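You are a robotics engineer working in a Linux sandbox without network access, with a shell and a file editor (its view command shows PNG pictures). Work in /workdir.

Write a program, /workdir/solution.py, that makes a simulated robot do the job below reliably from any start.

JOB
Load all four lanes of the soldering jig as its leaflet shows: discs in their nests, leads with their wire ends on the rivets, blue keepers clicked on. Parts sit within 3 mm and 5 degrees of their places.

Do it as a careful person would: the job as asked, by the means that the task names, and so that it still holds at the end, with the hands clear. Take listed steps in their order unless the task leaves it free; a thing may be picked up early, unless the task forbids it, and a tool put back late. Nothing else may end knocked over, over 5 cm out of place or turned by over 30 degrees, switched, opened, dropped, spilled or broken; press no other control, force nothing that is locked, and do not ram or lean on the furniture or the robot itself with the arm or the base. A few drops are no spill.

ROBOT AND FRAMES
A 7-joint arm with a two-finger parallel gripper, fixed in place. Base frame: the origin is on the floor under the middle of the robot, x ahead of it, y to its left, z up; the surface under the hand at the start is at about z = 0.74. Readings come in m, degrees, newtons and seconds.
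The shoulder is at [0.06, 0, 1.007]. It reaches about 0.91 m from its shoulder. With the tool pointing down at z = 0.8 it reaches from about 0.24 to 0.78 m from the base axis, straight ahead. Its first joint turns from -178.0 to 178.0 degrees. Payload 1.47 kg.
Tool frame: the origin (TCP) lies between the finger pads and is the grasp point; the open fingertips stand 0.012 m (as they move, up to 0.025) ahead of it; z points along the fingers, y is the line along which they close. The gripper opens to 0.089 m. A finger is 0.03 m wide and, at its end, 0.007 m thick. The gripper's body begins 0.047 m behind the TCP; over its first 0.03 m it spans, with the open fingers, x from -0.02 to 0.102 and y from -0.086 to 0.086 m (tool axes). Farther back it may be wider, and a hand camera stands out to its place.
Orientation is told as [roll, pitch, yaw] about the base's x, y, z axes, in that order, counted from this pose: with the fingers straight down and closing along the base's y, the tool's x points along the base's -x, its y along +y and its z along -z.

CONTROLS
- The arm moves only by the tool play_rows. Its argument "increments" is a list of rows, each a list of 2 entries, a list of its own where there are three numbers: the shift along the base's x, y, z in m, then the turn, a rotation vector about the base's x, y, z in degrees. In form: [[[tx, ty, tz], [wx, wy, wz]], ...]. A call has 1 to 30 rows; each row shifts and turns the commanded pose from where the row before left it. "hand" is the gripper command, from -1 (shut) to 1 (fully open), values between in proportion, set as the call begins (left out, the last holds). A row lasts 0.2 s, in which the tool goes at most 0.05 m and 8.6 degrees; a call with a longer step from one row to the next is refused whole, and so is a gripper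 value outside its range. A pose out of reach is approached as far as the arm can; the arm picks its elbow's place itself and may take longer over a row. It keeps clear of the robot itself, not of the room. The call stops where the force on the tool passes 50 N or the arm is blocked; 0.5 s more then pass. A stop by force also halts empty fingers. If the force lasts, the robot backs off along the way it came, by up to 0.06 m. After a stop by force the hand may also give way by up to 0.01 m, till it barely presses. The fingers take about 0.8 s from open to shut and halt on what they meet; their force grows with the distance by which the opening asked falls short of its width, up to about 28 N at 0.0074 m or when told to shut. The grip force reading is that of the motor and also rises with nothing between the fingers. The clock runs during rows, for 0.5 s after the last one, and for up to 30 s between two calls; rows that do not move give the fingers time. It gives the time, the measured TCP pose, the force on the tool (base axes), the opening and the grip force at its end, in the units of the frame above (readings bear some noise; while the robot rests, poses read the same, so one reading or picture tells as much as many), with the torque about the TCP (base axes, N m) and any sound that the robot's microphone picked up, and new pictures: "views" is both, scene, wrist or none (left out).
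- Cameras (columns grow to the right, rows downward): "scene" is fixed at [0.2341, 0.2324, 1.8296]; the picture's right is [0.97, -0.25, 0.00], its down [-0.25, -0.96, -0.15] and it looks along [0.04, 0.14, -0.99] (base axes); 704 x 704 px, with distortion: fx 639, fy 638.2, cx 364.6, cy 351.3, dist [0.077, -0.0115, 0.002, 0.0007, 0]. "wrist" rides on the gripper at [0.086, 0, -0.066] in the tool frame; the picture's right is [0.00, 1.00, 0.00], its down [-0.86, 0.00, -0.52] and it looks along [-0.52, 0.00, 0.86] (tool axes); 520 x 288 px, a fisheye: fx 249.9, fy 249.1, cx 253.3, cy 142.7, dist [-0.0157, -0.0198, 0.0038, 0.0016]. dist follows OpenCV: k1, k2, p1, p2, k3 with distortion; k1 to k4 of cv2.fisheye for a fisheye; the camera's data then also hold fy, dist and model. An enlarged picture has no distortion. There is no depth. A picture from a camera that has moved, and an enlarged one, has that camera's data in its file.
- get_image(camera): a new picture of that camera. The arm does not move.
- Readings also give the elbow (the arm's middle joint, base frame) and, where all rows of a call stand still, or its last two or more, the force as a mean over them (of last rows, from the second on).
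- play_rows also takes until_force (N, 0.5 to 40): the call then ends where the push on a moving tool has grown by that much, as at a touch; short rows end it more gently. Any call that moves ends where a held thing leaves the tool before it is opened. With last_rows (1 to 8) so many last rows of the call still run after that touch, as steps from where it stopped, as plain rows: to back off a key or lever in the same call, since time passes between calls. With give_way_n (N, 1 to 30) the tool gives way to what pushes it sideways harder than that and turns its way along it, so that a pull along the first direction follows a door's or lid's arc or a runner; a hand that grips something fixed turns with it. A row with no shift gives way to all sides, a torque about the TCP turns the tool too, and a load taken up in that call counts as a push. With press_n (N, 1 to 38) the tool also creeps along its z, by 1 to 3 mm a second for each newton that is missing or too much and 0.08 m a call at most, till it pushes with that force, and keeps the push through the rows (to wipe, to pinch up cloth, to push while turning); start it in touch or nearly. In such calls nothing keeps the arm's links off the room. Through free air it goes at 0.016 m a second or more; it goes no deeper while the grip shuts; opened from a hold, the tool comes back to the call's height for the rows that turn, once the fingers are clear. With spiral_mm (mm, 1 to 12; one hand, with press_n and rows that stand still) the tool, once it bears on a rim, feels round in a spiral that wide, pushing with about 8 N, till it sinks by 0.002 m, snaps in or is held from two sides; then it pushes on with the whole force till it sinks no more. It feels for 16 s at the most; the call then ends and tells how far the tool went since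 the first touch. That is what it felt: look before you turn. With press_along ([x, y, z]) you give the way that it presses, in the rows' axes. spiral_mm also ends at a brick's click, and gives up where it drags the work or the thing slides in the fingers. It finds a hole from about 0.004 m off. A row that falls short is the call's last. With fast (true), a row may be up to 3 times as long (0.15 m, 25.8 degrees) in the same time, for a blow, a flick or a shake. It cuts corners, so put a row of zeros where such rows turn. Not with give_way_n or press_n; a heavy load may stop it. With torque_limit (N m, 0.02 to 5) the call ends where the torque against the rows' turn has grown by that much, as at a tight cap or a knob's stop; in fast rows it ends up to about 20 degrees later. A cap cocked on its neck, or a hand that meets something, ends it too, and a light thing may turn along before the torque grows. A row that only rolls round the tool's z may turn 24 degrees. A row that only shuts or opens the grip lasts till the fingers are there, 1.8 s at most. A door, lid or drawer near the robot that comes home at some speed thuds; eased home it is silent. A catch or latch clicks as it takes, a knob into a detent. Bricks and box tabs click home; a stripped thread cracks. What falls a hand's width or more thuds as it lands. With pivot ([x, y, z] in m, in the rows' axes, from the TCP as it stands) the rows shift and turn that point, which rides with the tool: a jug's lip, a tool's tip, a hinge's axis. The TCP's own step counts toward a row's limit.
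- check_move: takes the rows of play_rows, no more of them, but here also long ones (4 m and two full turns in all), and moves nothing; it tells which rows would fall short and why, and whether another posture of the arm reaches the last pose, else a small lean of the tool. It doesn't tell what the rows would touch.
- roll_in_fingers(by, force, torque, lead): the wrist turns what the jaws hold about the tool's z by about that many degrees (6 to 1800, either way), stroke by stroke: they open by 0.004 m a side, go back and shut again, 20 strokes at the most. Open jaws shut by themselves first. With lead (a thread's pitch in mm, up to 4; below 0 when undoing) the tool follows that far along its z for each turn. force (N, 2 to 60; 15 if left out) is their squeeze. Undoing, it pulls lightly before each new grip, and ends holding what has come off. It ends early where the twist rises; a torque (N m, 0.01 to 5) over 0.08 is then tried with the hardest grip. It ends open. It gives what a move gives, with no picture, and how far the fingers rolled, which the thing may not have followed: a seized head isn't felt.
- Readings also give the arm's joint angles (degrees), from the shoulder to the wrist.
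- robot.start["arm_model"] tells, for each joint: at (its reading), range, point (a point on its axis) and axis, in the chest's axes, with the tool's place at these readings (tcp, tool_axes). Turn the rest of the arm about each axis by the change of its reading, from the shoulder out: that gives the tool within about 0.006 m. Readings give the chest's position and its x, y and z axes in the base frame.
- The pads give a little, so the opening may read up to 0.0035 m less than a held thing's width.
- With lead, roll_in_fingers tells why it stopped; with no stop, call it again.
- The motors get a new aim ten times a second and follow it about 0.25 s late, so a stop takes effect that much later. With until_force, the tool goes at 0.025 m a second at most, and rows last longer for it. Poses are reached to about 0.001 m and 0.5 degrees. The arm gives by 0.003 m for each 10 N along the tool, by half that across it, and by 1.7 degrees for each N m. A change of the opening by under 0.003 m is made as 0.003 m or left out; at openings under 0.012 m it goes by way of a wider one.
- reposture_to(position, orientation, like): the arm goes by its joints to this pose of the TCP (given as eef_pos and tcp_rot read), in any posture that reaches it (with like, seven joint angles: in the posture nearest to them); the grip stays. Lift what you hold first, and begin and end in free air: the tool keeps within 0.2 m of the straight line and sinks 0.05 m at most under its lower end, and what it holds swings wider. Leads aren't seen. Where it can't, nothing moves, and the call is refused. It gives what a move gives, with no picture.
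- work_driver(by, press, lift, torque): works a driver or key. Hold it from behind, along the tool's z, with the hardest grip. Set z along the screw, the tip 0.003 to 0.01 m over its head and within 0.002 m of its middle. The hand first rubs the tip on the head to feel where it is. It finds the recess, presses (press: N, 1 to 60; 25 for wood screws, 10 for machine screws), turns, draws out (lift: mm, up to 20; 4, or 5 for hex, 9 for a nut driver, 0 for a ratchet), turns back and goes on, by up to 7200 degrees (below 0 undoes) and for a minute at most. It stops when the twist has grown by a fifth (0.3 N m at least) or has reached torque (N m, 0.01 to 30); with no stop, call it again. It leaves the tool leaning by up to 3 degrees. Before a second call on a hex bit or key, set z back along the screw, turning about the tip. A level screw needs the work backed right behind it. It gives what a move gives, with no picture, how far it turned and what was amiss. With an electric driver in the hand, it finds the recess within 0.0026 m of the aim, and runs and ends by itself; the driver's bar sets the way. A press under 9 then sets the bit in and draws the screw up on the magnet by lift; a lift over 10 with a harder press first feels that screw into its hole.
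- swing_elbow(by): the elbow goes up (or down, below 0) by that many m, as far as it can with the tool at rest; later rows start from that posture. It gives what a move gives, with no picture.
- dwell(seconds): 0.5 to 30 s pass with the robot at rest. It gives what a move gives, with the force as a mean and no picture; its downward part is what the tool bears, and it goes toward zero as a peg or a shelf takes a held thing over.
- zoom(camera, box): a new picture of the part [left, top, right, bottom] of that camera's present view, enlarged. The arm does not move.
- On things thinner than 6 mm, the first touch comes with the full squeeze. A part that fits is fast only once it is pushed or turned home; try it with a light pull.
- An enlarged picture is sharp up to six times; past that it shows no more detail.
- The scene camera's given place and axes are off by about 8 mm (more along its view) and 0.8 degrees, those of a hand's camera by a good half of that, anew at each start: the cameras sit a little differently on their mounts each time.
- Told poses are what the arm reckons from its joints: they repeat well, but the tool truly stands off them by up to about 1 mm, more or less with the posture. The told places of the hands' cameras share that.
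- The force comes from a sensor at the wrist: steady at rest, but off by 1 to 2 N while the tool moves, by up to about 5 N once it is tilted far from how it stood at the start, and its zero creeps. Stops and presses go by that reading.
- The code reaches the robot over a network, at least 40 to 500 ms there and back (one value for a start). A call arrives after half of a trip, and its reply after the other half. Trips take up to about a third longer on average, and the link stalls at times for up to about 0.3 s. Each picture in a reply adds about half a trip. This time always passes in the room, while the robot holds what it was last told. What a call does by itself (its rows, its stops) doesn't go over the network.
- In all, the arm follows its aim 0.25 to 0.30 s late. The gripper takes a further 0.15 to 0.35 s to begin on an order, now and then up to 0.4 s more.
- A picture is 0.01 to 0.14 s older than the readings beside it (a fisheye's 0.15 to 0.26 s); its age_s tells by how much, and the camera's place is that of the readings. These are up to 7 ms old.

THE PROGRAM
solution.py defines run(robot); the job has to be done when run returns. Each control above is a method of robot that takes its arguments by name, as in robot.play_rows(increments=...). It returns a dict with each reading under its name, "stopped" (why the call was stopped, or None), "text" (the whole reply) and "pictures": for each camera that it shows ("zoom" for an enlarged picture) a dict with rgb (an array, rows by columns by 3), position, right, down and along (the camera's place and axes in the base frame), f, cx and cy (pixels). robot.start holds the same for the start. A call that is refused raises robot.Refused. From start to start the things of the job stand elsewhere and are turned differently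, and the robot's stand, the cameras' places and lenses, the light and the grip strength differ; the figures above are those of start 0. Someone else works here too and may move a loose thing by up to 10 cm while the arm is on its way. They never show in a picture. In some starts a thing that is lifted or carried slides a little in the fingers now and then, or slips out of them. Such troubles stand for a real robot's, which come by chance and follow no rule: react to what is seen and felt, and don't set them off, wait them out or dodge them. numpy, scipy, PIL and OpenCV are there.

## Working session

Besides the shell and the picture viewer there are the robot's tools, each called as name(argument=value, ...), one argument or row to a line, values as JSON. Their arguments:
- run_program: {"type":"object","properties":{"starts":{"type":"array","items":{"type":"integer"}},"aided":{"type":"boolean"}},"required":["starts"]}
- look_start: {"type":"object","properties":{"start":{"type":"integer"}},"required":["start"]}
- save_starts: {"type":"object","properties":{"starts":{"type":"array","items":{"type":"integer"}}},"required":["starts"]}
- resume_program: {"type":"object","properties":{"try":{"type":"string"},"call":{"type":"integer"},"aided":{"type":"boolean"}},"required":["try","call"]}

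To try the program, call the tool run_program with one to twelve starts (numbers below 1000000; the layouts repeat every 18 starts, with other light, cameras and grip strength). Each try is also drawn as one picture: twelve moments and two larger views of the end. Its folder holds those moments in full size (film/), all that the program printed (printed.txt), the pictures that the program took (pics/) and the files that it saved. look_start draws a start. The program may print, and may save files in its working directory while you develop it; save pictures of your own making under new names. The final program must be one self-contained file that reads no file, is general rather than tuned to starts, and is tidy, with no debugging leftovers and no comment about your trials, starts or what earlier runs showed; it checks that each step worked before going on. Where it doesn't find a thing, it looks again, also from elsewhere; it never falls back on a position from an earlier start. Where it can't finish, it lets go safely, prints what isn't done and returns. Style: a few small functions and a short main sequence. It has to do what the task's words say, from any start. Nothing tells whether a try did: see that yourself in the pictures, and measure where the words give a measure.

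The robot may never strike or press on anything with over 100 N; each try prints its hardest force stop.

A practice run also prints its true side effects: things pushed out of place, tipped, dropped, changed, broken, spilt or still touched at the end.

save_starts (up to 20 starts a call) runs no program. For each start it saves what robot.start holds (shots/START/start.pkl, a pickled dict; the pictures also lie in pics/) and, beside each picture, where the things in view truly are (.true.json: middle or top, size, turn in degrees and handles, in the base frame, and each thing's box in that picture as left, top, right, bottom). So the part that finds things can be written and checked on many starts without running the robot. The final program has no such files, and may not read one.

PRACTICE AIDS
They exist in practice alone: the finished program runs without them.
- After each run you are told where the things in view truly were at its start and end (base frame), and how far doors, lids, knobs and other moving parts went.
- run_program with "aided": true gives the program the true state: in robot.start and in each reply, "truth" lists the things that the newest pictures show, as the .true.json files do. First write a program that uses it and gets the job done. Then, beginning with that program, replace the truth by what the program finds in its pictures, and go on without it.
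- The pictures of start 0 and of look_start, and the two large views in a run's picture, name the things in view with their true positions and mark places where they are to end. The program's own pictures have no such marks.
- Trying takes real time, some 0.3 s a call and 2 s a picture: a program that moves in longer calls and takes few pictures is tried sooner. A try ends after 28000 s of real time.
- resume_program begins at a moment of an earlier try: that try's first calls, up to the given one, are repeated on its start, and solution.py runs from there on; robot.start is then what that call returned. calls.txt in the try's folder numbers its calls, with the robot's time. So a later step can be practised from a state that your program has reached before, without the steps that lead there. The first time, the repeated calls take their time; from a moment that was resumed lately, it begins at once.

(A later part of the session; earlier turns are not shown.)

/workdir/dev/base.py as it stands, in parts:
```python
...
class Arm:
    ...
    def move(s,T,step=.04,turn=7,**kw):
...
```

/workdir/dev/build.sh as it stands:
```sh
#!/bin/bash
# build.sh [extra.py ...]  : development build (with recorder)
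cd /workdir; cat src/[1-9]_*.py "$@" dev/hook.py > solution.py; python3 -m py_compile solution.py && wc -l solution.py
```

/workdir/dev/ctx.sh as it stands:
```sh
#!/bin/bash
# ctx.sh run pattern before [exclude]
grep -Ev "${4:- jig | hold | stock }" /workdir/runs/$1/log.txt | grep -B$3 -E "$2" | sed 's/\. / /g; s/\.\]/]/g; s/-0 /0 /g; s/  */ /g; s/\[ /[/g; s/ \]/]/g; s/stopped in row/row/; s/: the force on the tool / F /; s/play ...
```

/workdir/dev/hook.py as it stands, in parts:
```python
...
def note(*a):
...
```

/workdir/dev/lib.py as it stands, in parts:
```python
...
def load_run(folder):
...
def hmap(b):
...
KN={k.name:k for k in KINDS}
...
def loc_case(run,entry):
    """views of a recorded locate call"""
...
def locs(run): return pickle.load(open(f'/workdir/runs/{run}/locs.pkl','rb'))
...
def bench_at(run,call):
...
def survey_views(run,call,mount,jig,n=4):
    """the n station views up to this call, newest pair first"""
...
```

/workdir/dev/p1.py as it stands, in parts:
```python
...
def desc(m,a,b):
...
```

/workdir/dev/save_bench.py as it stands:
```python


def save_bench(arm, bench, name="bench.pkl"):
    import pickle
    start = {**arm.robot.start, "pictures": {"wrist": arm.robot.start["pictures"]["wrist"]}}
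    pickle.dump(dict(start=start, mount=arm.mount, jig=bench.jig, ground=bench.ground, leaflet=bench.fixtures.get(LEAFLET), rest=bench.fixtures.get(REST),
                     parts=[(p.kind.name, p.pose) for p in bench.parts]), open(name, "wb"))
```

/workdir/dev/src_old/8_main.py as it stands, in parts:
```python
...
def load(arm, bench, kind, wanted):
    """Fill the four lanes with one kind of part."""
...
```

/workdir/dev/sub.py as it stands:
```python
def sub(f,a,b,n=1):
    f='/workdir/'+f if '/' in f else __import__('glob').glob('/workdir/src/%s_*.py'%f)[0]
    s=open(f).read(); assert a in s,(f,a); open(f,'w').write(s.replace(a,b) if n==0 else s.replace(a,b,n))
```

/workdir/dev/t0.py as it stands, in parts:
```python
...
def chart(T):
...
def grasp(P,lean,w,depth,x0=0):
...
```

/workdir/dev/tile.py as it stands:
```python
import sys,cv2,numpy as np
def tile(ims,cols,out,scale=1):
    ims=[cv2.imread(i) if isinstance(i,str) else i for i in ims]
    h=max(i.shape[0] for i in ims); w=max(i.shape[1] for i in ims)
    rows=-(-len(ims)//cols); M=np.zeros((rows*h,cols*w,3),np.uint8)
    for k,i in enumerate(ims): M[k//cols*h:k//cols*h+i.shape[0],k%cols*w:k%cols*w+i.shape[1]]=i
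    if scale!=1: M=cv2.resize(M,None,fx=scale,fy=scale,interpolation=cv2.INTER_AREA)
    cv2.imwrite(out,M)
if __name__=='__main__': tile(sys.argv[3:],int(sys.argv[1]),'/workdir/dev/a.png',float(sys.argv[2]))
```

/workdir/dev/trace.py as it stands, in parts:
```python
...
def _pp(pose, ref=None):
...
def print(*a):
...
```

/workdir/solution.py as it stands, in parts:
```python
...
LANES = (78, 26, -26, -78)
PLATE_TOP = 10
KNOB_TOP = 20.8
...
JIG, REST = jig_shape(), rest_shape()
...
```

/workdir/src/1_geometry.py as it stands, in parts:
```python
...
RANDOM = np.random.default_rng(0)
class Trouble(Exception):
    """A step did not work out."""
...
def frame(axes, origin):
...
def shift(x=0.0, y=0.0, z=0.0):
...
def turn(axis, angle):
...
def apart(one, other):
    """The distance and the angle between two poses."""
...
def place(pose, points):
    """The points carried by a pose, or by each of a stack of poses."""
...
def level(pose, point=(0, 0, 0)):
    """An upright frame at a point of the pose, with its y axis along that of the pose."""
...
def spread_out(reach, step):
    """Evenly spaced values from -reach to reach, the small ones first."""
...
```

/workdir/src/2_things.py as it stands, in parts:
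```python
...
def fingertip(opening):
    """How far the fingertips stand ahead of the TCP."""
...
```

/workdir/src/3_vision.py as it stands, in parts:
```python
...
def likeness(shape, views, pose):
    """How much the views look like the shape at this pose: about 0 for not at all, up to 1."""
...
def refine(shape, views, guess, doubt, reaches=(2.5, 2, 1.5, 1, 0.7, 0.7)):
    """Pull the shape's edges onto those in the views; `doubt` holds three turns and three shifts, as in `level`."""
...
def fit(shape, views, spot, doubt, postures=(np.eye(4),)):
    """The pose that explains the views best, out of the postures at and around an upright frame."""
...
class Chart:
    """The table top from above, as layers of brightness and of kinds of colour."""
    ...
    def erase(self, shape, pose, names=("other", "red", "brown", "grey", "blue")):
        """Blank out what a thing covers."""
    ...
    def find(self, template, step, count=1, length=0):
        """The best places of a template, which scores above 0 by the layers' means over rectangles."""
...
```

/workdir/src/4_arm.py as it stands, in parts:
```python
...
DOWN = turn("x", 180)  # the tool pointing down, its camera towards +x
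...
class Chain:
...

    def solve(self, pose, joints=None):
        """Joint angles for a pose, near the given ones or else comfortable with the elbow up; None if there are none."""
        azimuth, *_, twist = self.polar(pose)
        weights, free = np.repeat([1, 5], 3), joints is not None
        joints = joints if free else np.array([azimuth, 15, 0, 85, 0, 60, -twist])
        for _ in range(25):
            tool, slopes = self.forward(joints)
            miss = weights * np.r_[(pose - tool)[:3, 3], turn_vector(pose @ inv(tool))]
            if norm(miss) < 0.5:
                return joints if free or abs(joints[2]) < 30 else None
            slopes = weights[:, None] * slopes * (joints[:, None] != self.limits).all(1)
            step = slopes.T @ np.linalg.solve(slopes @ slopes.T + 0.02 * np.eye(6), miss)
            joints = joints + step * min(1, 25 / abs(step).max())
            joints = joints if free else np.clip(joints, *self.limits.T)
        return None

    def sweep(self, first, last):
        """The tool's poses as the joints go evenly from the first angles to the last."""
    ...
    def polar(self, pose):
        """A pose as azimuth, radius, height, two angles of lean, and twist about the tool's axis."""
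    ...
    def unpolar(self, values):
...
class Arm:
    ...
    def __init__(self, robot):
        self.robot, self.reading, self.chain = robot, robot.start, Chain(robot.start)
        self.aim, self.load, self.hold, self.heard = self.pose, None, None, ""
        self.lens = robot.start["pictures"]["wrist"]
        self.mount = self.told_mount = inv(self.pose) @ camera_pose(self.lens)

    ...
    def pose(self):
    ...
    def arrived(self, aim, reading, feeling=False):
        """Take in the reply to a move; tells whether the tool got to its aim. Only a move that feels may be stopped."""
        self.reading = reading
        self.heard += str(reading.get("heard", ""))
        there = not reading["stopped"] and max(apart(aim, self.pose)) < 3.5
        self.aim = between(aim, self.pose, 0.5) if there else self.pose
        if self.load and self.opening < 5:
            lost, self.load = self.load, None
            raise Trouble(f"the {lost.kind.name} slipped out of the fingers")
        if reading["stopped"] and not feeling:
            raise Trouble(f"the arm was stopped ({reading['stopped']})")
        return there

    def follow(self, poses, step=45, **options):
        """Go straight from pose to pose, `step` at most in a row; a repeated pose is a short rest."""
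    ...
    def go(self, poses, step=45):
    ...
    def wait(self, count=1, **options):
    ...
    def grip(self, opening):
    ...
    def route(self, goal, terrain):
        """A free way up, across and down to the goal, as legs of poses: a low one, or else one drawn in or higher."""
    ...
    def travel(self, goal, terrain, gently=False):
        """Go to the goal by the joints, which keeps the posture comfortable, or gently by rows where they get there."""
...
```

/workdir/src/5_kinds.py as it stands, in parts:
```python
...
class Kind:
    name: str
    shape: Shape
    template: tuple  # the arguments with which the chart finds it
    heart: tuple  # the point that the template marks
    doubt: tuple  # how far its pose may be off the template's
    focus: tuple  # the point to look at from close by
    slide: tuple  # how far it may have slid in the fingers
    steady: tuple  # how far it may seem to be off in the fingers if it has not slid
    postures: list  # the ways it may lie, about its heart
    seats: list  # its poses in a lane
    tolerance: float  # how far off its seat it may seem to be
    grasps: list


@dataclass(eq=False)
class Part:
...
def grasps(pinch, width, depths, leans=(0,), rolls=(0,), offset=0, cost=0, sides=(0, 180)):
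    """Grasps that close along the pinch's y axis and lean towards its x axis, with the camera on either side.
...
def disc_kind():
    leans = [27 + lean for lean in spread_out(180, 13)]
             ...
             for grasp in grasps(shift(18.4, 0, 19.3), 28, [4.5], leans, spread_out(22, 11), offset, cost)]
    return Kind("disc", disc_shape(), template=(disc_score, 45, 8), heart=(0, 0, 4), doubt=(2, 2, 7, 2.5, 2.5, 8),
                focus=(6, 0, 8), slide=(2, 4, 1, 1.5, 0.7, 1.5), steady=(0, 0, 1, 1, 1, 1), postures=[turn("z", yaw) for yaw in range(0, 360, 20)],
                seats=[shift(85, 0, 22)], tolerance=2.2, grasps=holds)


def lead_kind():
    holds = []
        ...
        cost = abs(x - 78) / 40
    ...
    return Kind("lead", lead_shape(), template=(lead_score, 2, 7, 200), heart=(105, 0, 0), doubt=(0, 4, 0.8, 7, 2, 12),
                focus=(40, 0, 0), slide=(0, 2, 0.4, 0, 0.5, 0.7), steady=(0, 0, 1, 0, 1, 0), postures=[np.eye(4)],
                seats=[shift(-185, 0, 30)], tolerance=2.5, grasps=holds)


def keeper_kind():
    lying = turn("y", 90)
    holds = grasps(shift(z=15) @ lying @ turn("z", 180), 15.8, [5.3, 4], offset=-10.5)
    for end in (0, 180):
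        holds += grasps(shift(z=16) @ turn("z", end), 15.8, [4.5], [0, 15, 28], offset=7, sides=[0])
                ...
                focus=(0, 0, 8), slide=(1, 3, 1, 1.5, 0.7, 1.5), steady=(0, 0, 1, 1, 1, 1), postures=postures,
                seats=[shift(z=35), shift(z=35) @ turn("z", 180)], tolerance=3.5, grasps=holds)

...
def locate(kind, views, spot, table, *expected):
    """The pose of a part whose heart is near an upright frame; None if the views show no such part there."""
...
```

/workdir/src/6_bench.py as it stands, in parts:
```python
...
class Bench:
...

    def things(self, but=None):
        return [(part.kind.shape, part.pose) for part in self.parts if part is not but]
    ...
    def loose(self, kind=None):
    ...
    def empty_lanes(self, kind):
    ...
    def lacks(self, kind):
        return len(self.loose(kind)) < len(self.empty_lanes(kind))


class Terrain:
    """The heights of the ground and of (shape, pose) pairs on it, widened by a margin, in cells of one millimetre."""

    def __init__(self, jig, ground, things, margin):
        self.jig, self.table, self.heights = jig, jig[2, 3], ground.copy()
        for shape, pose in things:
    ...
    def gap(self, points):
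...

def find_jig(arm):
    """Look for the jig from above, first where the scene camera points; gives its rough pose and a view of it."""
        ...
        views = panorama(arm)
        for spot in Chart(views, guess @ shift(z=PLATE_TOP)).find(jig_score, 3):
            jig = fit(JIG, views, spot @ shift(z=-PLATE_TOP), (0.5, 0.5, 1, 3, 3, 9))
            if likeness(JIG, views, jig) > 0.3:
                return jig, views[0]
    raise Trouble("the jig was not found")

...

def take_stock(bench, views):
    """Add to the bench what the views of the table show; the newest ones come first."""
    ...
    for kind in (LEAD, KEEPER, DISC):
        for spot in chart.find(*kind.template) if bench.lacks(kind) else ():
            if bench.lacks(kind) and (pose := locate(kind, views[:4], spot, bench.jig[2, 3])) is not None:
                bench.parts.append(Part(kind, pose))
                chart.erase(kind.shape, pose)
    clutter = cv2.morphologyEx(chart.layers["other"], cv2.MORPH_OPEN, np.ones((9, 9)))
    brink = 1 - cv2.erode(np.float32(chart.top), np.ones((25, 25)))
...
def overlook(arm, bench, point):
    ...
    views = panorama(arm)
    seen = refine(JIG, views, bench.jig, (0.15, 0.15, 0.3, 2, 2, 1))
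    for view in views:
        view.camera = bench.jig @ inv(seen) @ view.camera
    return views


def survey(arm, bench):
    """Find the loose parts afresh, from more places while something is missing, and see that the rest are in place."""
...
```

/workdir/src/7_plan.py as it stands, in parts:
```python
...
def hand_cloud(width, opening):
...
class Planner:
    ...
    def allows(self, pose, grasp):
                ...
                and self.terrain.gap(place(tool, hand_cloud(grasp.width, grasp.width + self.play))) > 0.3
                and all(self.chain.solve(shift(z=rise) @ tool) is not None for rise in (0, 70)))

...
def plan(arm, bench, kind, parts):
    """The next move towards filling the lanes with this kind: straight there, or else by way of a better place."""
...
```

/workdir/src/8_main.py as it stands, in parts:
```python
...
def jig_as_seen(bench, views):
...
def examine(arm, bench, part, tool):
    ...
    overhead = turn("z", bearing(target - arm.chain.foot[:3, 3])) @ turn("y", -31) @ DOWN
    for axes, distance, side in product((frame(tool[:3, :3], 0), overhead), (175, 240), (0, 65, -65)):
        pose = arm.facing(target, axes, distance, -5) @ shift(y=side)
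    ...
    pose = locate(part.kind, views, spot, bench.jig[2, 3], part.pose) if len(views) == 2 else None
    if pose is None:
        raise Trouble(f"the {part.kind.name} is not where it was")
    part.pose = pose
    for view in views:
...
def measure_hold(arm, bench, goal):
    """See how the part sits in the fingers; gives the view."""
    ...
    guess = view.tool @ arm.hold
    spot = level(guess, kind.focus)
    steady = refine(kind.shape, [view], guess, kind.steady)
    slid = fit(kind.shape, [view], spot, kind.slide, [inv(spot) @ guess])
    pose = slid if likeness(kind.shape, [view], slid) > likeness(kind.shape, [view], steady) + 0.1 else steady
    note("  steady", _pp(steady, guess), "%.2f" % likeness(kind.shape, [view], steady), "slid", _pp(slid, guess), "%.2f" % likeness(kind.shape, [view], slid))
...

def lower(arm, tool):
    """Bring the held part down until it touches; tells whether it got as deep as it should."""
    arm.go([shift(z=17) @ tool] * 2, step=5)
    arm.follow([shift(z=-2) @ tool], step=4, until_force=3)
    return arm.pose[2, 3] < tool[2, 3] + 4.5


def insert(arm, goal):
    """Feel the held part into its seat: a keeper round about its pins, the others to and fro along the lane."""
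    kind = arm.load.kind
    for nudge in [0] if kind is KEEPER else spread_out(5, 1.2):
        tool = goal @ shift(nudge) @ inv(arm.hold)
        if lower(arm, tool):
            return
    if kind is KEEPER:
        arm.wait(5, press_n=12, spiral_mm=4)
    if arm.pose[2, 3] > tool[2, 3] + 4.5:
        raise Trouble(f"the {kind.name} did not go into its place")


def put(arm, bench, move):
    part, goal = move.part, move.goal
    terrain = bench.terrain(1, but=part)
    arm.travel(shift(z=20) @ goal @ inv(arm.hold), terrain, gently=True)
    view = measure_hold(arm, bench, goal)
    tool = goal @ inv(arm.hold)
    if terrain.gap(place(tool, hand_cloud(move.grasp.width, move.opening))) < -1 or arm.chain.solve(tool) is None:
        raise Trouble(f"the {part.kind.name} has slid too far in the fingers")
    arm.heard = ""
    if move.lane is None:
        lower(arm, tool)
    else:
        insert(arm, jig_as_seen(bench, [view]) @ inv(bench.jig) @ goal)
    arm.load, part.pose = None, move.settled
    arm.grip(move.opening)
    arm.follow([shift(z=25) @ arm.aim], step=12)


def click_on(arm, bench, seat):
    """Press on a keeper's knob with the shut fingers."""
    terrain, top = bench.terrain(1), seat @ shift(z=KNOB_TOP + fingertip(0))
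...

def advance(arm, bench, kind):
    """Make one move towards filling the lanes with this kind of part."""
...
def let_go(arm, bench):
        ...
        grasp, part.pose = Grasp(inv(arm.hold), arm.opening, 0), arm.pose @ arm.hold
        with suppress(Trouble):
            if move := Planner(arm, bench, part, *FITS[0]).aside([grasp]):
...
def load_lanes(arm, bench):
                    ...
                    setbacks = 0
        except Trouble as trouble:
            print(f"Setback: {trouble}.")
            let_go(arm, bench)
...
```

```bash
cd /workdir; dev/ctx.sh 016_start5 PRINT.Set 4 | head -60; ls runs/016_start5 | tr '\n' ' '; cat dev/p1.py
```

```text
 248.1 examine #161 lead [-9.5 0.1 -7.4] [0 0 0.3] like 0.45
 248.1 MOVE lead c7.2 o4 lane None pick [458 -20 -7 -111] put [589 -18 -9 -107] from [-17 -90 10] to [150 -135]
 263.6 picked w 23.6 [-0.2 0 0.3] [0.2 0.2 0]
 266.7 steady [0 0.2 0] [0 0 0.1] 0.10 slid [2.8 0.6 2.9] [0 7.4 -1] 0.22
 266.7 !! the lead has turned in the fingers.
--
 439.3 seat [-1.3 -0.6 -0.3] [0 0.2 0]
 450.9 examine #284 lead [-0.2 -0.6 0.7] [-0.1 0.2 0] like 0.66
 450.9 MOVE lead c5.0 o14 lane None pick [796 -14 -23 -61] put [475 -5 31 164] from [-113 352 24] to [103 -165]
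 464.4 picked w 9.6 [-0.3 0 0.3] [0 0.1 0]
 464.4 !! there is no free way for the arm.
--
 480.4 SURVEY #304 DDDDLLLlkkkk
 504.0 examine #310 lead [-0.6 -0.4 0.6] [-0.2 -0.1 0] like 0.70
 504.0 MOVE lead c5.0 o14 lane None pick [797 -12 -24 -55] put [475 -5 31 164] from [-113 345 24] to [103 -165]
 521.0 picked w 9.6 [0.3 0 -0.3] [-0.2 -0.1 -0.1]
 521.0 !! there is no free way for the arm.
--
 556.7 examine #336 lead [2.2 0.3 -0.8] [-0.1 -0.7 -0.3] like 0.60
 556.7 MOVE lead c5.0 o14 lane None pick [784 0 -18 -52] put [402 8 -19 -20] from [-109 336 23] to [-105 -179]
 573.1 picked w 9.6 [0.4 0 0.1] [0.1 -0.1 0.1]
 581.2 steady [0 0.1 0] [0 0 0.1] 0.17 slid [0.1 -3.8 3.3] [0 4 2] 0.30
 581.2 !! the lead has slid too far in the fingers.
--
 983.1 picked w 16.1 [-0.2 0 0.2] [-0.1 0 0]
 986.2 steady [0.8 -0.5 -0.7] [0 0 -0.1] 0.74 slid [0.3 -0.4 -0.3] [1.1 2.5 0.8] 0.69
 989.2 call 610  {uf3} row 4 F [0.4662, 0.2761, 0.8214] [0.0, 0.6, -0.1]
 997.2 call 611  {'press_n': 12, 'spiral_mm': 4} row 5: it sank and bears agai [0.4605, 0.273, 0.8213] [0.1, 0.6, 0.1]
 997.2 !! the keeper did not go into its place.
bench_024.pkl bench_156.pkl bench_184.pkl bench_305.pkl bench_331.pkl bench_360.pkl bench_394.pkl bench_625.pkl bench_665.pkl calls.pkl calls.txt film film.png locs.pkl log.txt pics printed.txt solution.py exec(open('/workdir/dev/lib.py').read())
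def desc(m,a,b):
    t=m.part.pose@m.grasp.pose; g=m.goal@m.grasp.pose
    return '%s%d c%.1f o%d lane %s pick %s put %s at %s tilt %d'%(m.part.kind.name,b.parts.index(m.part),m.grasp.cost,m.opening-m.grasp.width,m.lane,a.chain.polar(t).round().astype(int)[[1,3,4,5]],a.chain.polar(g).round().astype(int)[[1,3,4,5]],(inv(b.jig)@m.settled)[:2,3].astype(int),tilt(m.settled[:3,2]))
def dry(a,b,verbose=True):
    seq=''
    for kind in (DISC,LEAD,KEEPER):
        for i in range(10):
            if not b.empty_lanes(kind) or not b.loose(kind): break
            t=time.time()
            try: m=plan(a,b,kind,b.loose())
            except Trouble as e: print('   FAIL',e); break
            if verbose or (m.grasp.cost>1 ) or (m.lane is None and kind is not KEEPER) or time.time()-t>5: print('   %.1fs'%(time.time()-t),desc(m,a,b))
            m.part.pose,m.part.lane=m.settled,m.lane
            seq+=m.part.kind.name[0].upper() if m.lane else m.part.kind.name[0]
    print('  ',seq)
if __name__=='__main__':
  for n in map(int,sys.argv[2:]):
    print(n); dry(*bench_of(n),sys.argv[1]=='v')
```

```bash
cd /workdir; cat > dev/q2.py <<'E'
exec(open('/workdir/dev/p1.py').read().split("if __name__")[0])
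a,b=bench_at('016_start5',305)
L=load_run('016_start5')
for p in b.parts:
    for y in LANES:
        for s in p.kind.seats:
            if apart(p.pose,b.jig@shift(y=y)@s)[0]<1: p.lane=y
m=plan(a,b,LEAD,b.loose()); print(desc(m,a,b))
t=m.part.pose@m.grasp.pose
a.aim=shift(z=20)@t; a.load=m.part; a.hold=inv(m.grasp.pose); a.reading={**a.reading,'width':0.0096,'joint angles':a.chain.solve(a.aim)}
print(a.reading['joint angles'])
terrain=b.terrain(1,but=m.part); goal=shift(z=20)@m.goal@m.grasp.pose
chain, body, ends = a.chain, a.body(), (a.aim, goal)
for height, radius in product((64, 85, 120, 320), (2000, 560, 490, 420)):
    high = [shift(z=max(terrain.table + height - place(pose, body)[:, 2].min(), 0)) @ pose for pose in ends]
    polars = [chain.polar(pose) for pose in high]
    corners = [chain.unpolar([az, radius, *rest]) for az, r, *rest in polars if r > radius] + high[1:]
    joints = [chain.solve(high[0], np.array(a.reading["joint angles"])), *map(chain.solve, corners)]
    if all(angles is not None for angles in joints):
        legs = [chain.sweep(x, y)[:-1] + [corner] for x, y, corner in zip(joints, joints[1:], corners)]
        print(height,radius,[[int(terrain.gap(place(pose, body))) for pose in leg] for leg in legs])
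    else: print(height,radius,[j is not None for j in joints])
cv2.imwrite('dev/a.png',hmap(b))
E
python3 dev/q2.py
```

```text
lead7 c5.3 o14 lane None pick [790 -12 -24 -56] put [386   4 -31 -18] at [-128 -189] tilt 0
[ 68.1   62.97  -6.16  56.37 -12.75  37.94  68.64]
64 2000 [True, False]
64 560 [True, True, False]
64 490 [True, True, False]
64 420 [True, True, False]
85 2000 [[79, 80, 77, 82, 88, 94, 97, 27, 13, 2, -2, -3, 0, 7, 15, 33, 49, 73, 80, 72, 99, 90, 93, 85]]
85 560 [[76, 79, 75, 75, 77, 78, 79, 79, 80, 78, 74, 70, 64, 57], [57, 81, 66, 43, 45, 53, 42, 41, 52, 46, 47, 49, 50, 82, 79, 89, 85]]
85 490 [[78, 82, 79, 78, 82, 85, 86, 87, 88, 87, 86, 86, 82, 78, 97, 74, 41], [39, 38, 38, 46, 36, 40, 45, 41, 50, 44, 46, 42, 45, 79, 77, 88, 85]]
85 420 [[80, 82, 80, 81, 86, 89, 92, 94, 95, 96, 98, 96, 94, 111, 103, 65, 58, 59, 50], [49, 34, 42, 34, 43, 35, 46, 37, 48, 42, 52, 44, 44, 75, 76, 87, 85]]
120 2000 [[116, 115, 116, 124, 134, 137, 66, 50, 42, 37, 36, 39, 45, 53, 66, 85, 106, 128, 117, 115, 138, 128, 130, 120]]
120 560 [[112, 115, 111, 111, 112, 113, 114, 114, 115, 112, 109, 105, 99, 92], [93, 110, 81, 88, 91, 77, 78, 81, 82, 84, 85, 85, 117, 114, 124, 120]]
120 490 [[113, 118, 114, 114, 117, 120, 121, 123, 123, 123, 123, 120, 117, 112, 133, 107, 76], [84, 75, 84, 78, 73, 86, 78, 77, 74, 77, 79, 113, 111, 123, 120]]
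120 420 [[116, 123, 120, 120, 124, 128, 132, 134, 136, 138, 137, 135, 132, 127, 141, 101, 93, 94, 85], [82, 80, 80, 70, 80, 69, 93, 73, 78, 83, 108, 108, 122, 120]]
320 2000 [False, True]
320 560 [False, True, True]
320 490 [False, True, True]
320 420 [False, True, True]
```

```bash
cd /workdir; cat > dev/q3.py <<'E'
exec(open('/workdir/dev/lib.py').read())
from multiprocessing import Pool
def one(r):
    out=[];close=[]
    for f in sorted(glob.glob(f'runs/{r}/bench_*.pkl')):
        call=int(f[-7:-4]); a,b=bench_at(r,call); V=survey_views(r,call-1,a.mount,b.jig)
        out.append([likeness(JIG,V[k:k+2],b.jig) for k in (0,2)]+[likeness(JIG,V[k:k+2],refine(JIG,V[k:k+2],b.jig@shift(*RANDOM.uniform(-40,40,2)),(0.15,0.15,0.3,2,2,1))) for k in (0,2)])
    for e in locs(r):
        if e['exp'] and abs((inv(b.jig)@e['exp'][0])[1,3])<80 and (inv(b.jig)@e['exp'][0])[2,3]>20:
            V=loc_case(r,e); close.append((e['kind'],likeness(JIG,V,jig_as_seen(b,V))))
    return out,close
with Pool(3) as P: res=P.map(one,sorted(x[5:] for x in glob.glob('runs/016*')))
A=np.array(sum((o for o,_ in res),[])); print(np.percentile(A,[0,5,50,95,100],axis=0))
C=sum((c for _,c in res),[])
for k in KN: print(k,np.percentile([l for n,l in C if n==k],[0,5,50,100]))
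E
python3 dev/q3.py
```

```text
[[ 0.32  0.29 -0.07 -0.07]
 [ 0.35  0.29 -0.07 -0.03]
 [ 0.43  0.34 -0.01  0.01]
 [ 0.51  0.41  0.05  0.09]
 [ 0.53  0.43  0.1   0.15]]
disc [0.31 0.33 0.41 0.54]
lead [0.22 0.26 0.32 0.4 ]
keeper [-0.08 -0.07  0.09  0.31]
```

```bash
cd /workdir; cp -r src dev/src_016; cat > dev/e1.py <<'E'
exec(open('/workdir/dev/sub.py').read())
# --- arm: slack for the planner, no running record of sounds
sub('4','''    def solve(self, pose, joints=None):
        """Joint angles for a pose, near the given ones or else comfortable with the elbow up; None if there are none."""
''','''    def solve(self, pose, joints=None, slack=0):
        """Joint angles for a pose, near the given ones or else comfortable with the elbow up; None if there are none."""
        limits = self.limits + (slack, -slack)
''')
sub('4','abs(joints[2]) < 30 else','abs(joints[2]) < 30 - slack else')
sub('4','(joints[:, None] != self.limits).all(1)','(joints[:, None] != limits).all(1)')
sub('4','np.clip(joints, *self.limits.T)','np.clip(joints, *limits.T)')
sub('4','self.aim, self.load, self.hold, self.heard = self.pose, None, None, ""','self.aim, self.load, self.hold = self.pose, None, None')
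sub('4','''        self.heard += str(reading.get("heard", ""))\n''','')
sub('7','self.chain.solve(shift(z=rise) @ tool) is not None for rise in (0, 70)','self.chain.solve(shift(z=rise) @ tool, slack=3) is not None for rise in (0, 70)')
# --- kinds
sub('5','''    tolerance: float  # how far off its seat it may seem to be
''','''    tolerance: float  # how far off its seat it may seem to be
    leeway: tuple  # how far along and across the lane its seat is felt for
    catch: float  # from how far off the seat takes it in
''')
sub('5','template=(disc_score, 45, 8)','template=(disc_score, 45, 16)')
sub('5','seats=[shift(85, 0, 22)], tolerance=2.2,','seats=[shift(85, 0, 22)], tolerance=2.2, leeway=(1.5, 3), catch=1.5,')
sub('5','seats=[shift(-185, 0, 30)], tolerance=2.5,','seats=[shift(-185, 0, 30)], tolerance=2.5, leeway=(5, 0), catch=0.9,')
sub('5','slide=(0, 2, 0.4, 0, 0.5, 0.7)','slide=(0, 2, 0.4, 0, 0.5, 0.4)')
sub('5','tolerance=3.5, grasps','tolerance=3.5, leeway=(1.5, 1.5), catch=1.4, grasps')
sub('5','''    holds = grasps(shift(z=15) @ lying @ turn("z", 180), 15.8, [5.3, 4], offset=-10.5)
''','''    holds = [grasp for offset, cost in ((-12, 0), (-14, 0.4))
             for grasp in grasps(shift(z=15) @ lying @ turn("z", 180), 15.8, [5.3, 4], offset=offset, cost=cost)]
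''')
# --- bench
sub('6','''def find_jig(arm):''','''def spot_jig(views, origin):
    """The jig's pose, if the views show it on the table around a frame."""
    for spot in Chart(views, origin @ shift(z=PLATE_TOP)).find(jig_score, 3):
        jig = fit(JIG, views, spot @ shift(z=-PLATE_TOP), (0.5, 0.5, 1, 3, 3, 9))
        if likeness(JIG, views, jig) > 0.27:
            return jig
    return None


def find_jig(arm):''')
sub('6','''        for spot in Chart(views, guess @ shift(z=PLATE_TOP)).find(jig_score, 3):
            jig = fit(JIG, views, spot @ shift(z=-PLATE_TOP), (0.5, 0.5, 1, 3, 3, 9))
            if likeness(JIG, views, jig) > 0.3:
                return jig, views[0]
''','''        if (jig := spot_jig(views, guess)) is not None:
            return jig, views[0]
''')
sub('6','''    def things(self, but=None):''','''    def move_jig(self, pose):
        """Note that the jig has been pushed along the table, with what sits in it."""
        jig = shift(z=self.jig[2, 3] - pose[2, 3]) @ level(pose)
        self.parts = [Part(part.kind, jig @ inv(self.jig) @ part.pose, part.lane) for part in self.parts if part.lane]
        self.jig = self.fixtures[JIG] = jig

    def things(self, but=None):''')
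sub('6','''    seen = refine(JIG, views, bench.jig, (0.15, 0.15, 0.3, 2, 2, 1))
    for view in views:
''','''    seen = refine(JIG, views, bench.jig, (0.15, 0.15, 0.3, 2, 2, 1))
    if likeness(JIG, views, seen) < 0.2:
        if (seen := spot_jig(views, bench.jig)) is None:
            return views
        bench.move_jig(seen)
    for view in views:
''')
sub('6','''        for spot in chart.find(*kind.template) if bench.lacks(kind) else ():
            if bench.lacks(kind) and (pose := locate(kind, views[:4], spot, bench.jig[2, 3])) is not None:
                bench.parts.append(Part(kind, pose))
                chart.erase(kind.shape, pose)
''','''        for pose in candidates(bench, chart, views[:4], kind) if bench.lacks(kind) else ():
            if bench.lacks(kind) and bench.is_new(kind, pose):
                bench.parts.append(Part(kind, pose))
                chart.erase(kind.shape, pose)
''')
sub('6','''def take_stock(bench, views):''','''def candidates(bench, chart, views, kind):
    """Poses at which the views show a kind of part, in the chart's best places or in its seats; the clearest first."""
    seats = [bench.jig @ shift(y=lane) @ kind.seats[0] @ shift(*kind.heart) for lane in bench.empty_lanes(kind)]
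    doubtful = []
    for spot in chart.find(*kind.template) + seats:
        if (pose := locate(kind, views, spot, bench.jig[2, 3])) is not None:
            if likeness(kind.shape, views, pose) > 0.5:
                yield pose
            else:
                doubtful.append(pose)
    yield from sorted(doubtful, key=lambda pose: -likeness(kind.shape, views, pose))


def take_stock(bench, views):''')
sub('6','''        return len(self.loose(kind)) < len(self.empty_lanes(kind))
''','''        return len(self.loose(kind)) < len(self.empty_lanes(kind))

    def is_new(self, kind, pose):
        """Whether a part at this pose is another than those that are known."""
        return all(abs(place(inv(part.pose) @ pose, kind.heart) - kind.heart)[1:].max() > 8
                   or norm(place(part.pose - pose, kind.heart)) > np.ptp(kind.shape.corners[:, 0]) / 2
                   for part in self.parts if part.kind is kind)
''')
# --- handling
sub('8','product((frame(tool[:3, :3], 0), overhead), (175, 240), (0, 65, -65)):','product((frame(tool[:3, :3], 0), overhead), (175, 240), sides):')
sub('8','''    for axes, distance, side in product''','''    sides = np.roll((0, 65, -65), part.tries.total())
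    for axes, distance, side in product''')
sub('8','''    if pose is None:
        raise Trouble(f"the {part.kind.name} is not where it was")''','''    if pose is None:
        part.tries[None] += 1
        raise Trouble(f"the {part.kind.name} is not where it was")''')
sub('8','''    spot = level(guess, kind.focus)
''','''    spot = level(guess, place(inv(arm.hold), (0, 0, fingertip(arm.opening) - 4)))
''')
sub('8','likeness(kind.shape, [view], steady) + 0.1 else steady','1.5 * likeness(kind.shape, [view], steady) else steady')
s=open('/workdir/src/8_main.py').read()
a=s.index('def lower(arm, tool):'); b=s.index('def advance(')
s=s[:a]+'''def lower(arm, tool):
    """Bring the held part down until it touches."""
    arm.go([shift(z=17) @ tool] * 2, step=5)
    arm.follow([shift(z=-2) @ tool], step=2.5, until_force=3)


def insert(arm, seat):
    """Feel the held part into its seat, each time at the nearest place not yet tried; a keeper round about its pins."""
    kind = arm.load.kind
    nudges = sorted(product(*(spread_out(reach, 0.5) for reach in kind.leeway)), key=norm)
    too_high = (seat @ inv(arm.hold))[2, 3] + kind.tolerance + 1.2
    for _ in range(12):
        lower(arm, seat @ shift(*nudges[0]) @ inv(arm.hold))
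        met = np.clip((inv(seat) @ arm.pose @ arm.hold)[:2, 3], np.negative(kind.leeway), kind.leeway)
        note("  lower", nudges[0][0], nudges[0][1], (inv(seat) @ arm.pose @ arm.hold)[:3, 3])
        if kind is KEEPER and arm.pose[2, 3] > too_high:
            arm.wait(5, press_n=12, spiral_mm=3)
            note("  spiral", (inv(seat) @ arm.pose @ arm.hold)[:3, 3])
        if arm.pose[2, 3] < too_high:
            return
        arm.go([shift(z=6) @ arm.aim], step=5)
        if not (nudges := [nudge for nudge in nudges if norm(nudge - met) > kind.catch]):
            break
    raise Trouble(f"the {kind.name} did not go into its place")


def put(arm, bench, move):
    part, terrain = move.part, bench.terrain(1, but=move.part)
    arm.travel(shift(z=20) @ move.goal @ inv(arm.hold), terrain, gently=True)
    if move.lane is None:
        lower(arm, move.goal @ inv(arm.hold))
    else:
        view = measure_hold(arm, bench, move.goal)
        tool = move.goal @ inv(arm.hold)
        if terrain.gap(place(tool, hand_cloud(move.grasp.width, move.opening))) < -3 or arm.chain.solve(tool) is None:
            raise Trouble(f"the {part.kind.name} has slid too far in the fingers")
        insert(arm, jig_as_seen(bench, [view]) @ inv(bench.jig) @ move.goal)
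    arm.load, part.pose = None, move.settled
    arm.grip(move.opening)
    arm.follow([shift(z=25) @ arm.aim], step=12)


def click_on(arm, bench, seat):
    """Press on a keeper's knob with the shut fingers; tells whether it was heard to click or is felt to be down."""
    terrain, top = bench.terrain(1), seat @ shift(z=KNOB_TOP + fingertip(0))
    arm.grip(0)
    tools = sorted((top @ turn("z", end) @ DOWN for end in (0, 180)), key=lambda pose: abs(arm.chain.polar(pose)[5]))
    tool = next((pose for pose in tools if arm.route(shift(z=10) @ pose, terrain)), tools[0])
    arm.travel(shift(z=10) @ tool, terrain)
    arm.follow([shift(z=-3) @ tool], step=4, until_force=4)
    note("  touch %.1f" % (arm.pose - tool)[2, 3], arm.reading["ft_force"])
    arm.wait(8, press_n=32)
    note("  press %.1f" % (arm.pose - tool)[2, 3], arm.reading["ft_force"])
    home = "snap" in str(arm.reading.get("heard")) or abs(arm.pose[2, 3] - tool[2, 3] + 1) < 1.8
    arm.follow([shift(z=25) @ tool], step=12)
    return home


def secure(arm, bench, part, views):
    """Tells whether a part that was just examined sits in a lane; if so, a keeper is clicked on, and the lane noted."""
    kind, jig = part.kind, jig_as_seen(bench, views)
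    middle = shift(*kind.shape.middle)
    for lane, seat in product(bench.empty_lanes(kind), kind.seats):
        seat = shift(y=lane) @ seat
        off, askew = apart(part.pose @ middle, jig @ seat @ middle)
        if off < 20 and askew < 90: note(" seat", _pp(part.pose @ middle, jig @ seat @ middle))
        if off < kind.tolerance and askew < 4 and (kind is not KEEPER or click_on(arm, bench, jig @ seat)):
            part.pose, part.lane = bench.jig @ seat, lane
            return True
    return False


'''+s[b:]
open('/workdir/src/8_main.py','w').write(s)
sub('8','''        except Trouble as trouble:
            print(f"Setback''','''        except (Trouble, arm.robot.Refused) as trouble:
            print(f"Setback''')
sub('8','''    except Trouble as trouble:
        return print''','''    except (Trouble, robot.Refused) as trouble:
        return print''')
sub('8','with suppress(Trouble):','with suppress(Trouble, arm.robot.Refused):',0)
E
python3 dev/e1.py; grep -n "heard" src/*.py; grep -h heard -m3 -r runs/016_start0/calls.txt | head -3; python3 - <<'E'
import pickle
L=pickle.load(open('/workdir/runs/016_start0/calls.pkl','rb'))
print([(i,c[2]['heard'],list(c[1].keys())) for i,c in enumerate(L) if c[2].get('heard')])
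E
```

```text
src/8_main.py:108:    """Press on a keeper's knob with the shut fingers; tells whether it was heard to click or is felt to be down."""
src/8_main.py:118:    home = "snap" in str(arm.reading.get("heard")) or abs(arm.pose[2, 3] - tool[2, 3] + 1) < 1.8
[(324, 'snap', ['increments', 'press_n']), (365, 'snap', ['increments', 'press_n', 'spiral_mm']), (492, 'snap', ['increments', 'press_n']), (583, 'snap', ['increments', 'press_n'])]
```

```bash
cd /workdir; cat > dev/e2.py <<'E'
exec(open('/workdir/dev/sub.py').read())
sub('6','''        return all(abs(place(inv(part.pose) @ pose, kind.heart) - kind.heart)[1:].max() > 8
                   or norm(place(part.pose - pose, kind.heart)) > np.ptp(kind.shape.corners[:, 0]) / 2
                   for part in self.parts if part.kind is kind)
''','''        return all(norm(place(part.pose - pose, kind.heart)) > 12 for part in self.parts if part.kind is kind)
''')
sub('6','''        for pose in candidates(bench, chart, views[:4], kind) if bench.lacks(kind) else ():
            if bench.lacks(kind) and bench.is_new(kind, pose):
''','''        poses = candidates(bench, chart, views[:4], kind)
        while bench.lacks(kind) and (pose := next(poses, None)) is not None:
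            if bench.is_new(kind, pose):
''')
E
python3 dev/e2.py; cat > dev/q4.py <<'E'
exec(open('/workdir/dev/lib.py').read())
from multiprocessing import Pool
def one(job):
    r,call=job
    a,b=bench_at(r,call); V=survey_views(r,call-1,a.mount,b.jig); old=b.parts
    for p in old:
        for y in LANES:
            for s in p.kind.seats:
                if apart(p.pose,b.jig@shift(y=y)@s)[0]<0.01: p.lane=y
    b.parts=[p for p in old if p.lane]; t=time.process_time(); take_stock(b,V)
    miss=[p.kind.name+str((inv(b.jig)@p.pose)[:3,3].astype(int)) for p in old if not any(q.kind is p.kind and norm(place(q.pose-p.pose,p.kind.heart))<12 for q in b.parts)]
    new=[p.kind.name+str((inv(b.jig)@p.pose)[:3,3].astype(int))+'%.2f'%likeness(p.kind.shape,V,p.pose) for p in b.parts if not any(q.kind is p.kind and norm(place(q.pose-p.pose,p.kind.heart))<12 for q in old)]
    return f"{r} {call} {len(old)}->{len(b.parts)} {time.process_time()-t:.0f}s miss {miss} new {new}" if miss or new or call<40 else None
J=[(f.split('/')[1],int(f[-7:-4])) for f in sorted(glob.glob(f'runs/{sys.argv[1]}*/bench_*.pkl'))]
with Pool(2) as P:
    for o in P.imap(one,J):
        if o: print(o)
print(len(J))
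E
python3 dev/q4.py 016
```

```text
016_start0 24 12->12 26s miss [] new []
016_start11 24 12->12 17s miss [] new []
016_start14 24 12->12 17s miss [] new []
016_start17 24 12->12 26s miss [] new []
016_start2 24 12->12 24s miss [] new []
016_start5 24 12->12 25s miss [] new []
016_start7 24 12->12 19s miss [] new []
016_start9 24 12->12 19s miss [] new []
60
```

```bash
cd /workdir; python3 dev/p1.py q 0 1 2 3 4 5 6 7 8 9 10 11 12 13 14 15 16 17 2>&1 | grep -v "^   [0-9]" | paste - - | cut -c1-150
```

```text
0	   DDDDLLLLkKkkKkKkK
1	   DDDdDLLLLkkKkKkKkK
2	   DDDDLLlLlLkKkkKkKkK
3	   DDDDLLLlLkKkKkkKkK
4	   DDDDLLLLkKkKkKkK
5	   DDDdDlLLlLlLkKkkKkKkK
6	   DDDdDLLLlLkKkkKkKkK
7	   DDDdDLLLLkKkKkKkkK
8	   DDdDdDLLLlLkKkKkKkK
9	   DDDldDLLLLkkKkKkKkK
10	   DDDDLLLLKkKkKkkK
11	   DDDDLLLLkKkKkKkK
12	   DDDDLLLlLkKkkKkKkK
13	   DDDDLLLLkkKkKkKkK
14	   DDDdDLLLLkKkKkKkK
15	   DDDDLLLLkKkkKkkKkk
16	   DDDdDLLLLkKkKkKkK
17	   DDDDLLLLKkKkKkK
```

```bash
cd /workdir; python3 dev/p1.py v 15 2 2>&1 | grep -E "keeper|FAIL|^[0-9]" | cut -c1-150
```

```text
15
   1.9s keeper4 c0.0 o14 lane None pick [645   0   0 158] put [542   0 -62   0] at [-156 -240] tilt 0
   0.1s keeper4 c0.0 o14 lane 78 pick [539   0   0   0] put [573   0   0   3] at [ 0 77] tilt 0
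   3.5s keeper5 c3.2 o14 lane None pick [778   8 -18  23] put [552   7 -19  20] at [-111 -198] tilt 90
   1.3s keeper5 c0.0 o14 lane None pick [ 532    0    0 -159] put [542   0 -62   0] at [-122 -194] tilt 0
   0.1s keeper5 c0.0 o14 lane 26 pick [539   0   0   0] put [578   0   0   8] at [ 0 25] tilt 0
   2.6s keeper6 c4.0 o14 lane None pick [766   5 -35   7] put [671  12 -33  20] at [  44 -172] tilt 90
   1.1s keeper6 c0.0 o14 lane None pick [ 657    0    0 -159] put [542   0 -62   0] at [-122 -194] tilt 0
   0.1s keeper6 c0.0 o14 lane -26 pick [539   0   0   0] put [587   0   0  13] at [  0 -26] tilt 0
   1.6s keeper7 c3.2 o13 lane None pick [751 -11 -17 -32] put [573   3 -20  10] at [-119 -242] tilt 89
   0.6s keeper7 c0.0 o14 lane None pick [572   0   0  98] put [542   0 -62   0] at [-156 -240] tilt 0
2
   1.4s keeper4 c0.0 o14 lane None pick [510   0   0  58] put [517   0 -62   0] at [ -76 -257] tilt 0
   0.1s keeper4 c0.0 o14 lane 78 pick [514   0   0   0] put [528   0   0  -8] at [ 0 78] tilt 0
   1.8s keeper5 c2.2 o13 lane None pick [ 267    0    0 -167] put [531   0   0  10] at [ -30 -166] tilt 90
   1.1s keeper5 c0.0 o14 lane None pick [522   0   0  98] put [542   0 -62   0] at [  -9 -165] tilt 0
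   0.1s keeper5 c0.0 o14 lane 26 pick [539   0   0   0] put [523   0   0  -3] at [ 0 26] tilt 0
   0.8s keeper6 c0.0 o14 lane None pick [425   0   0  37] put [517   0 -62   0] at [ -41 -183] tilt 0
   0.1s keeper6 c0.0 o14 lane -26 pick [514   0   0   0] put [523   0   0   3] at [  0 -26] tilt 0
   0.5s keeper7 c0.0 o14 lane None pick [422   0   0 -37] put [517   0 -62   0] at [ -90 -280] tilt 0
   0.1s keeper7 c0.0 o14 lane -78 pick [514   0   0   0] put [528   0   0   9] at [  0 -77] tilt 0
```

```bash
cd /workdir; dev/build.sh dev/save_bench.py dev/trace.py
```

```text
1411 solution.py
```

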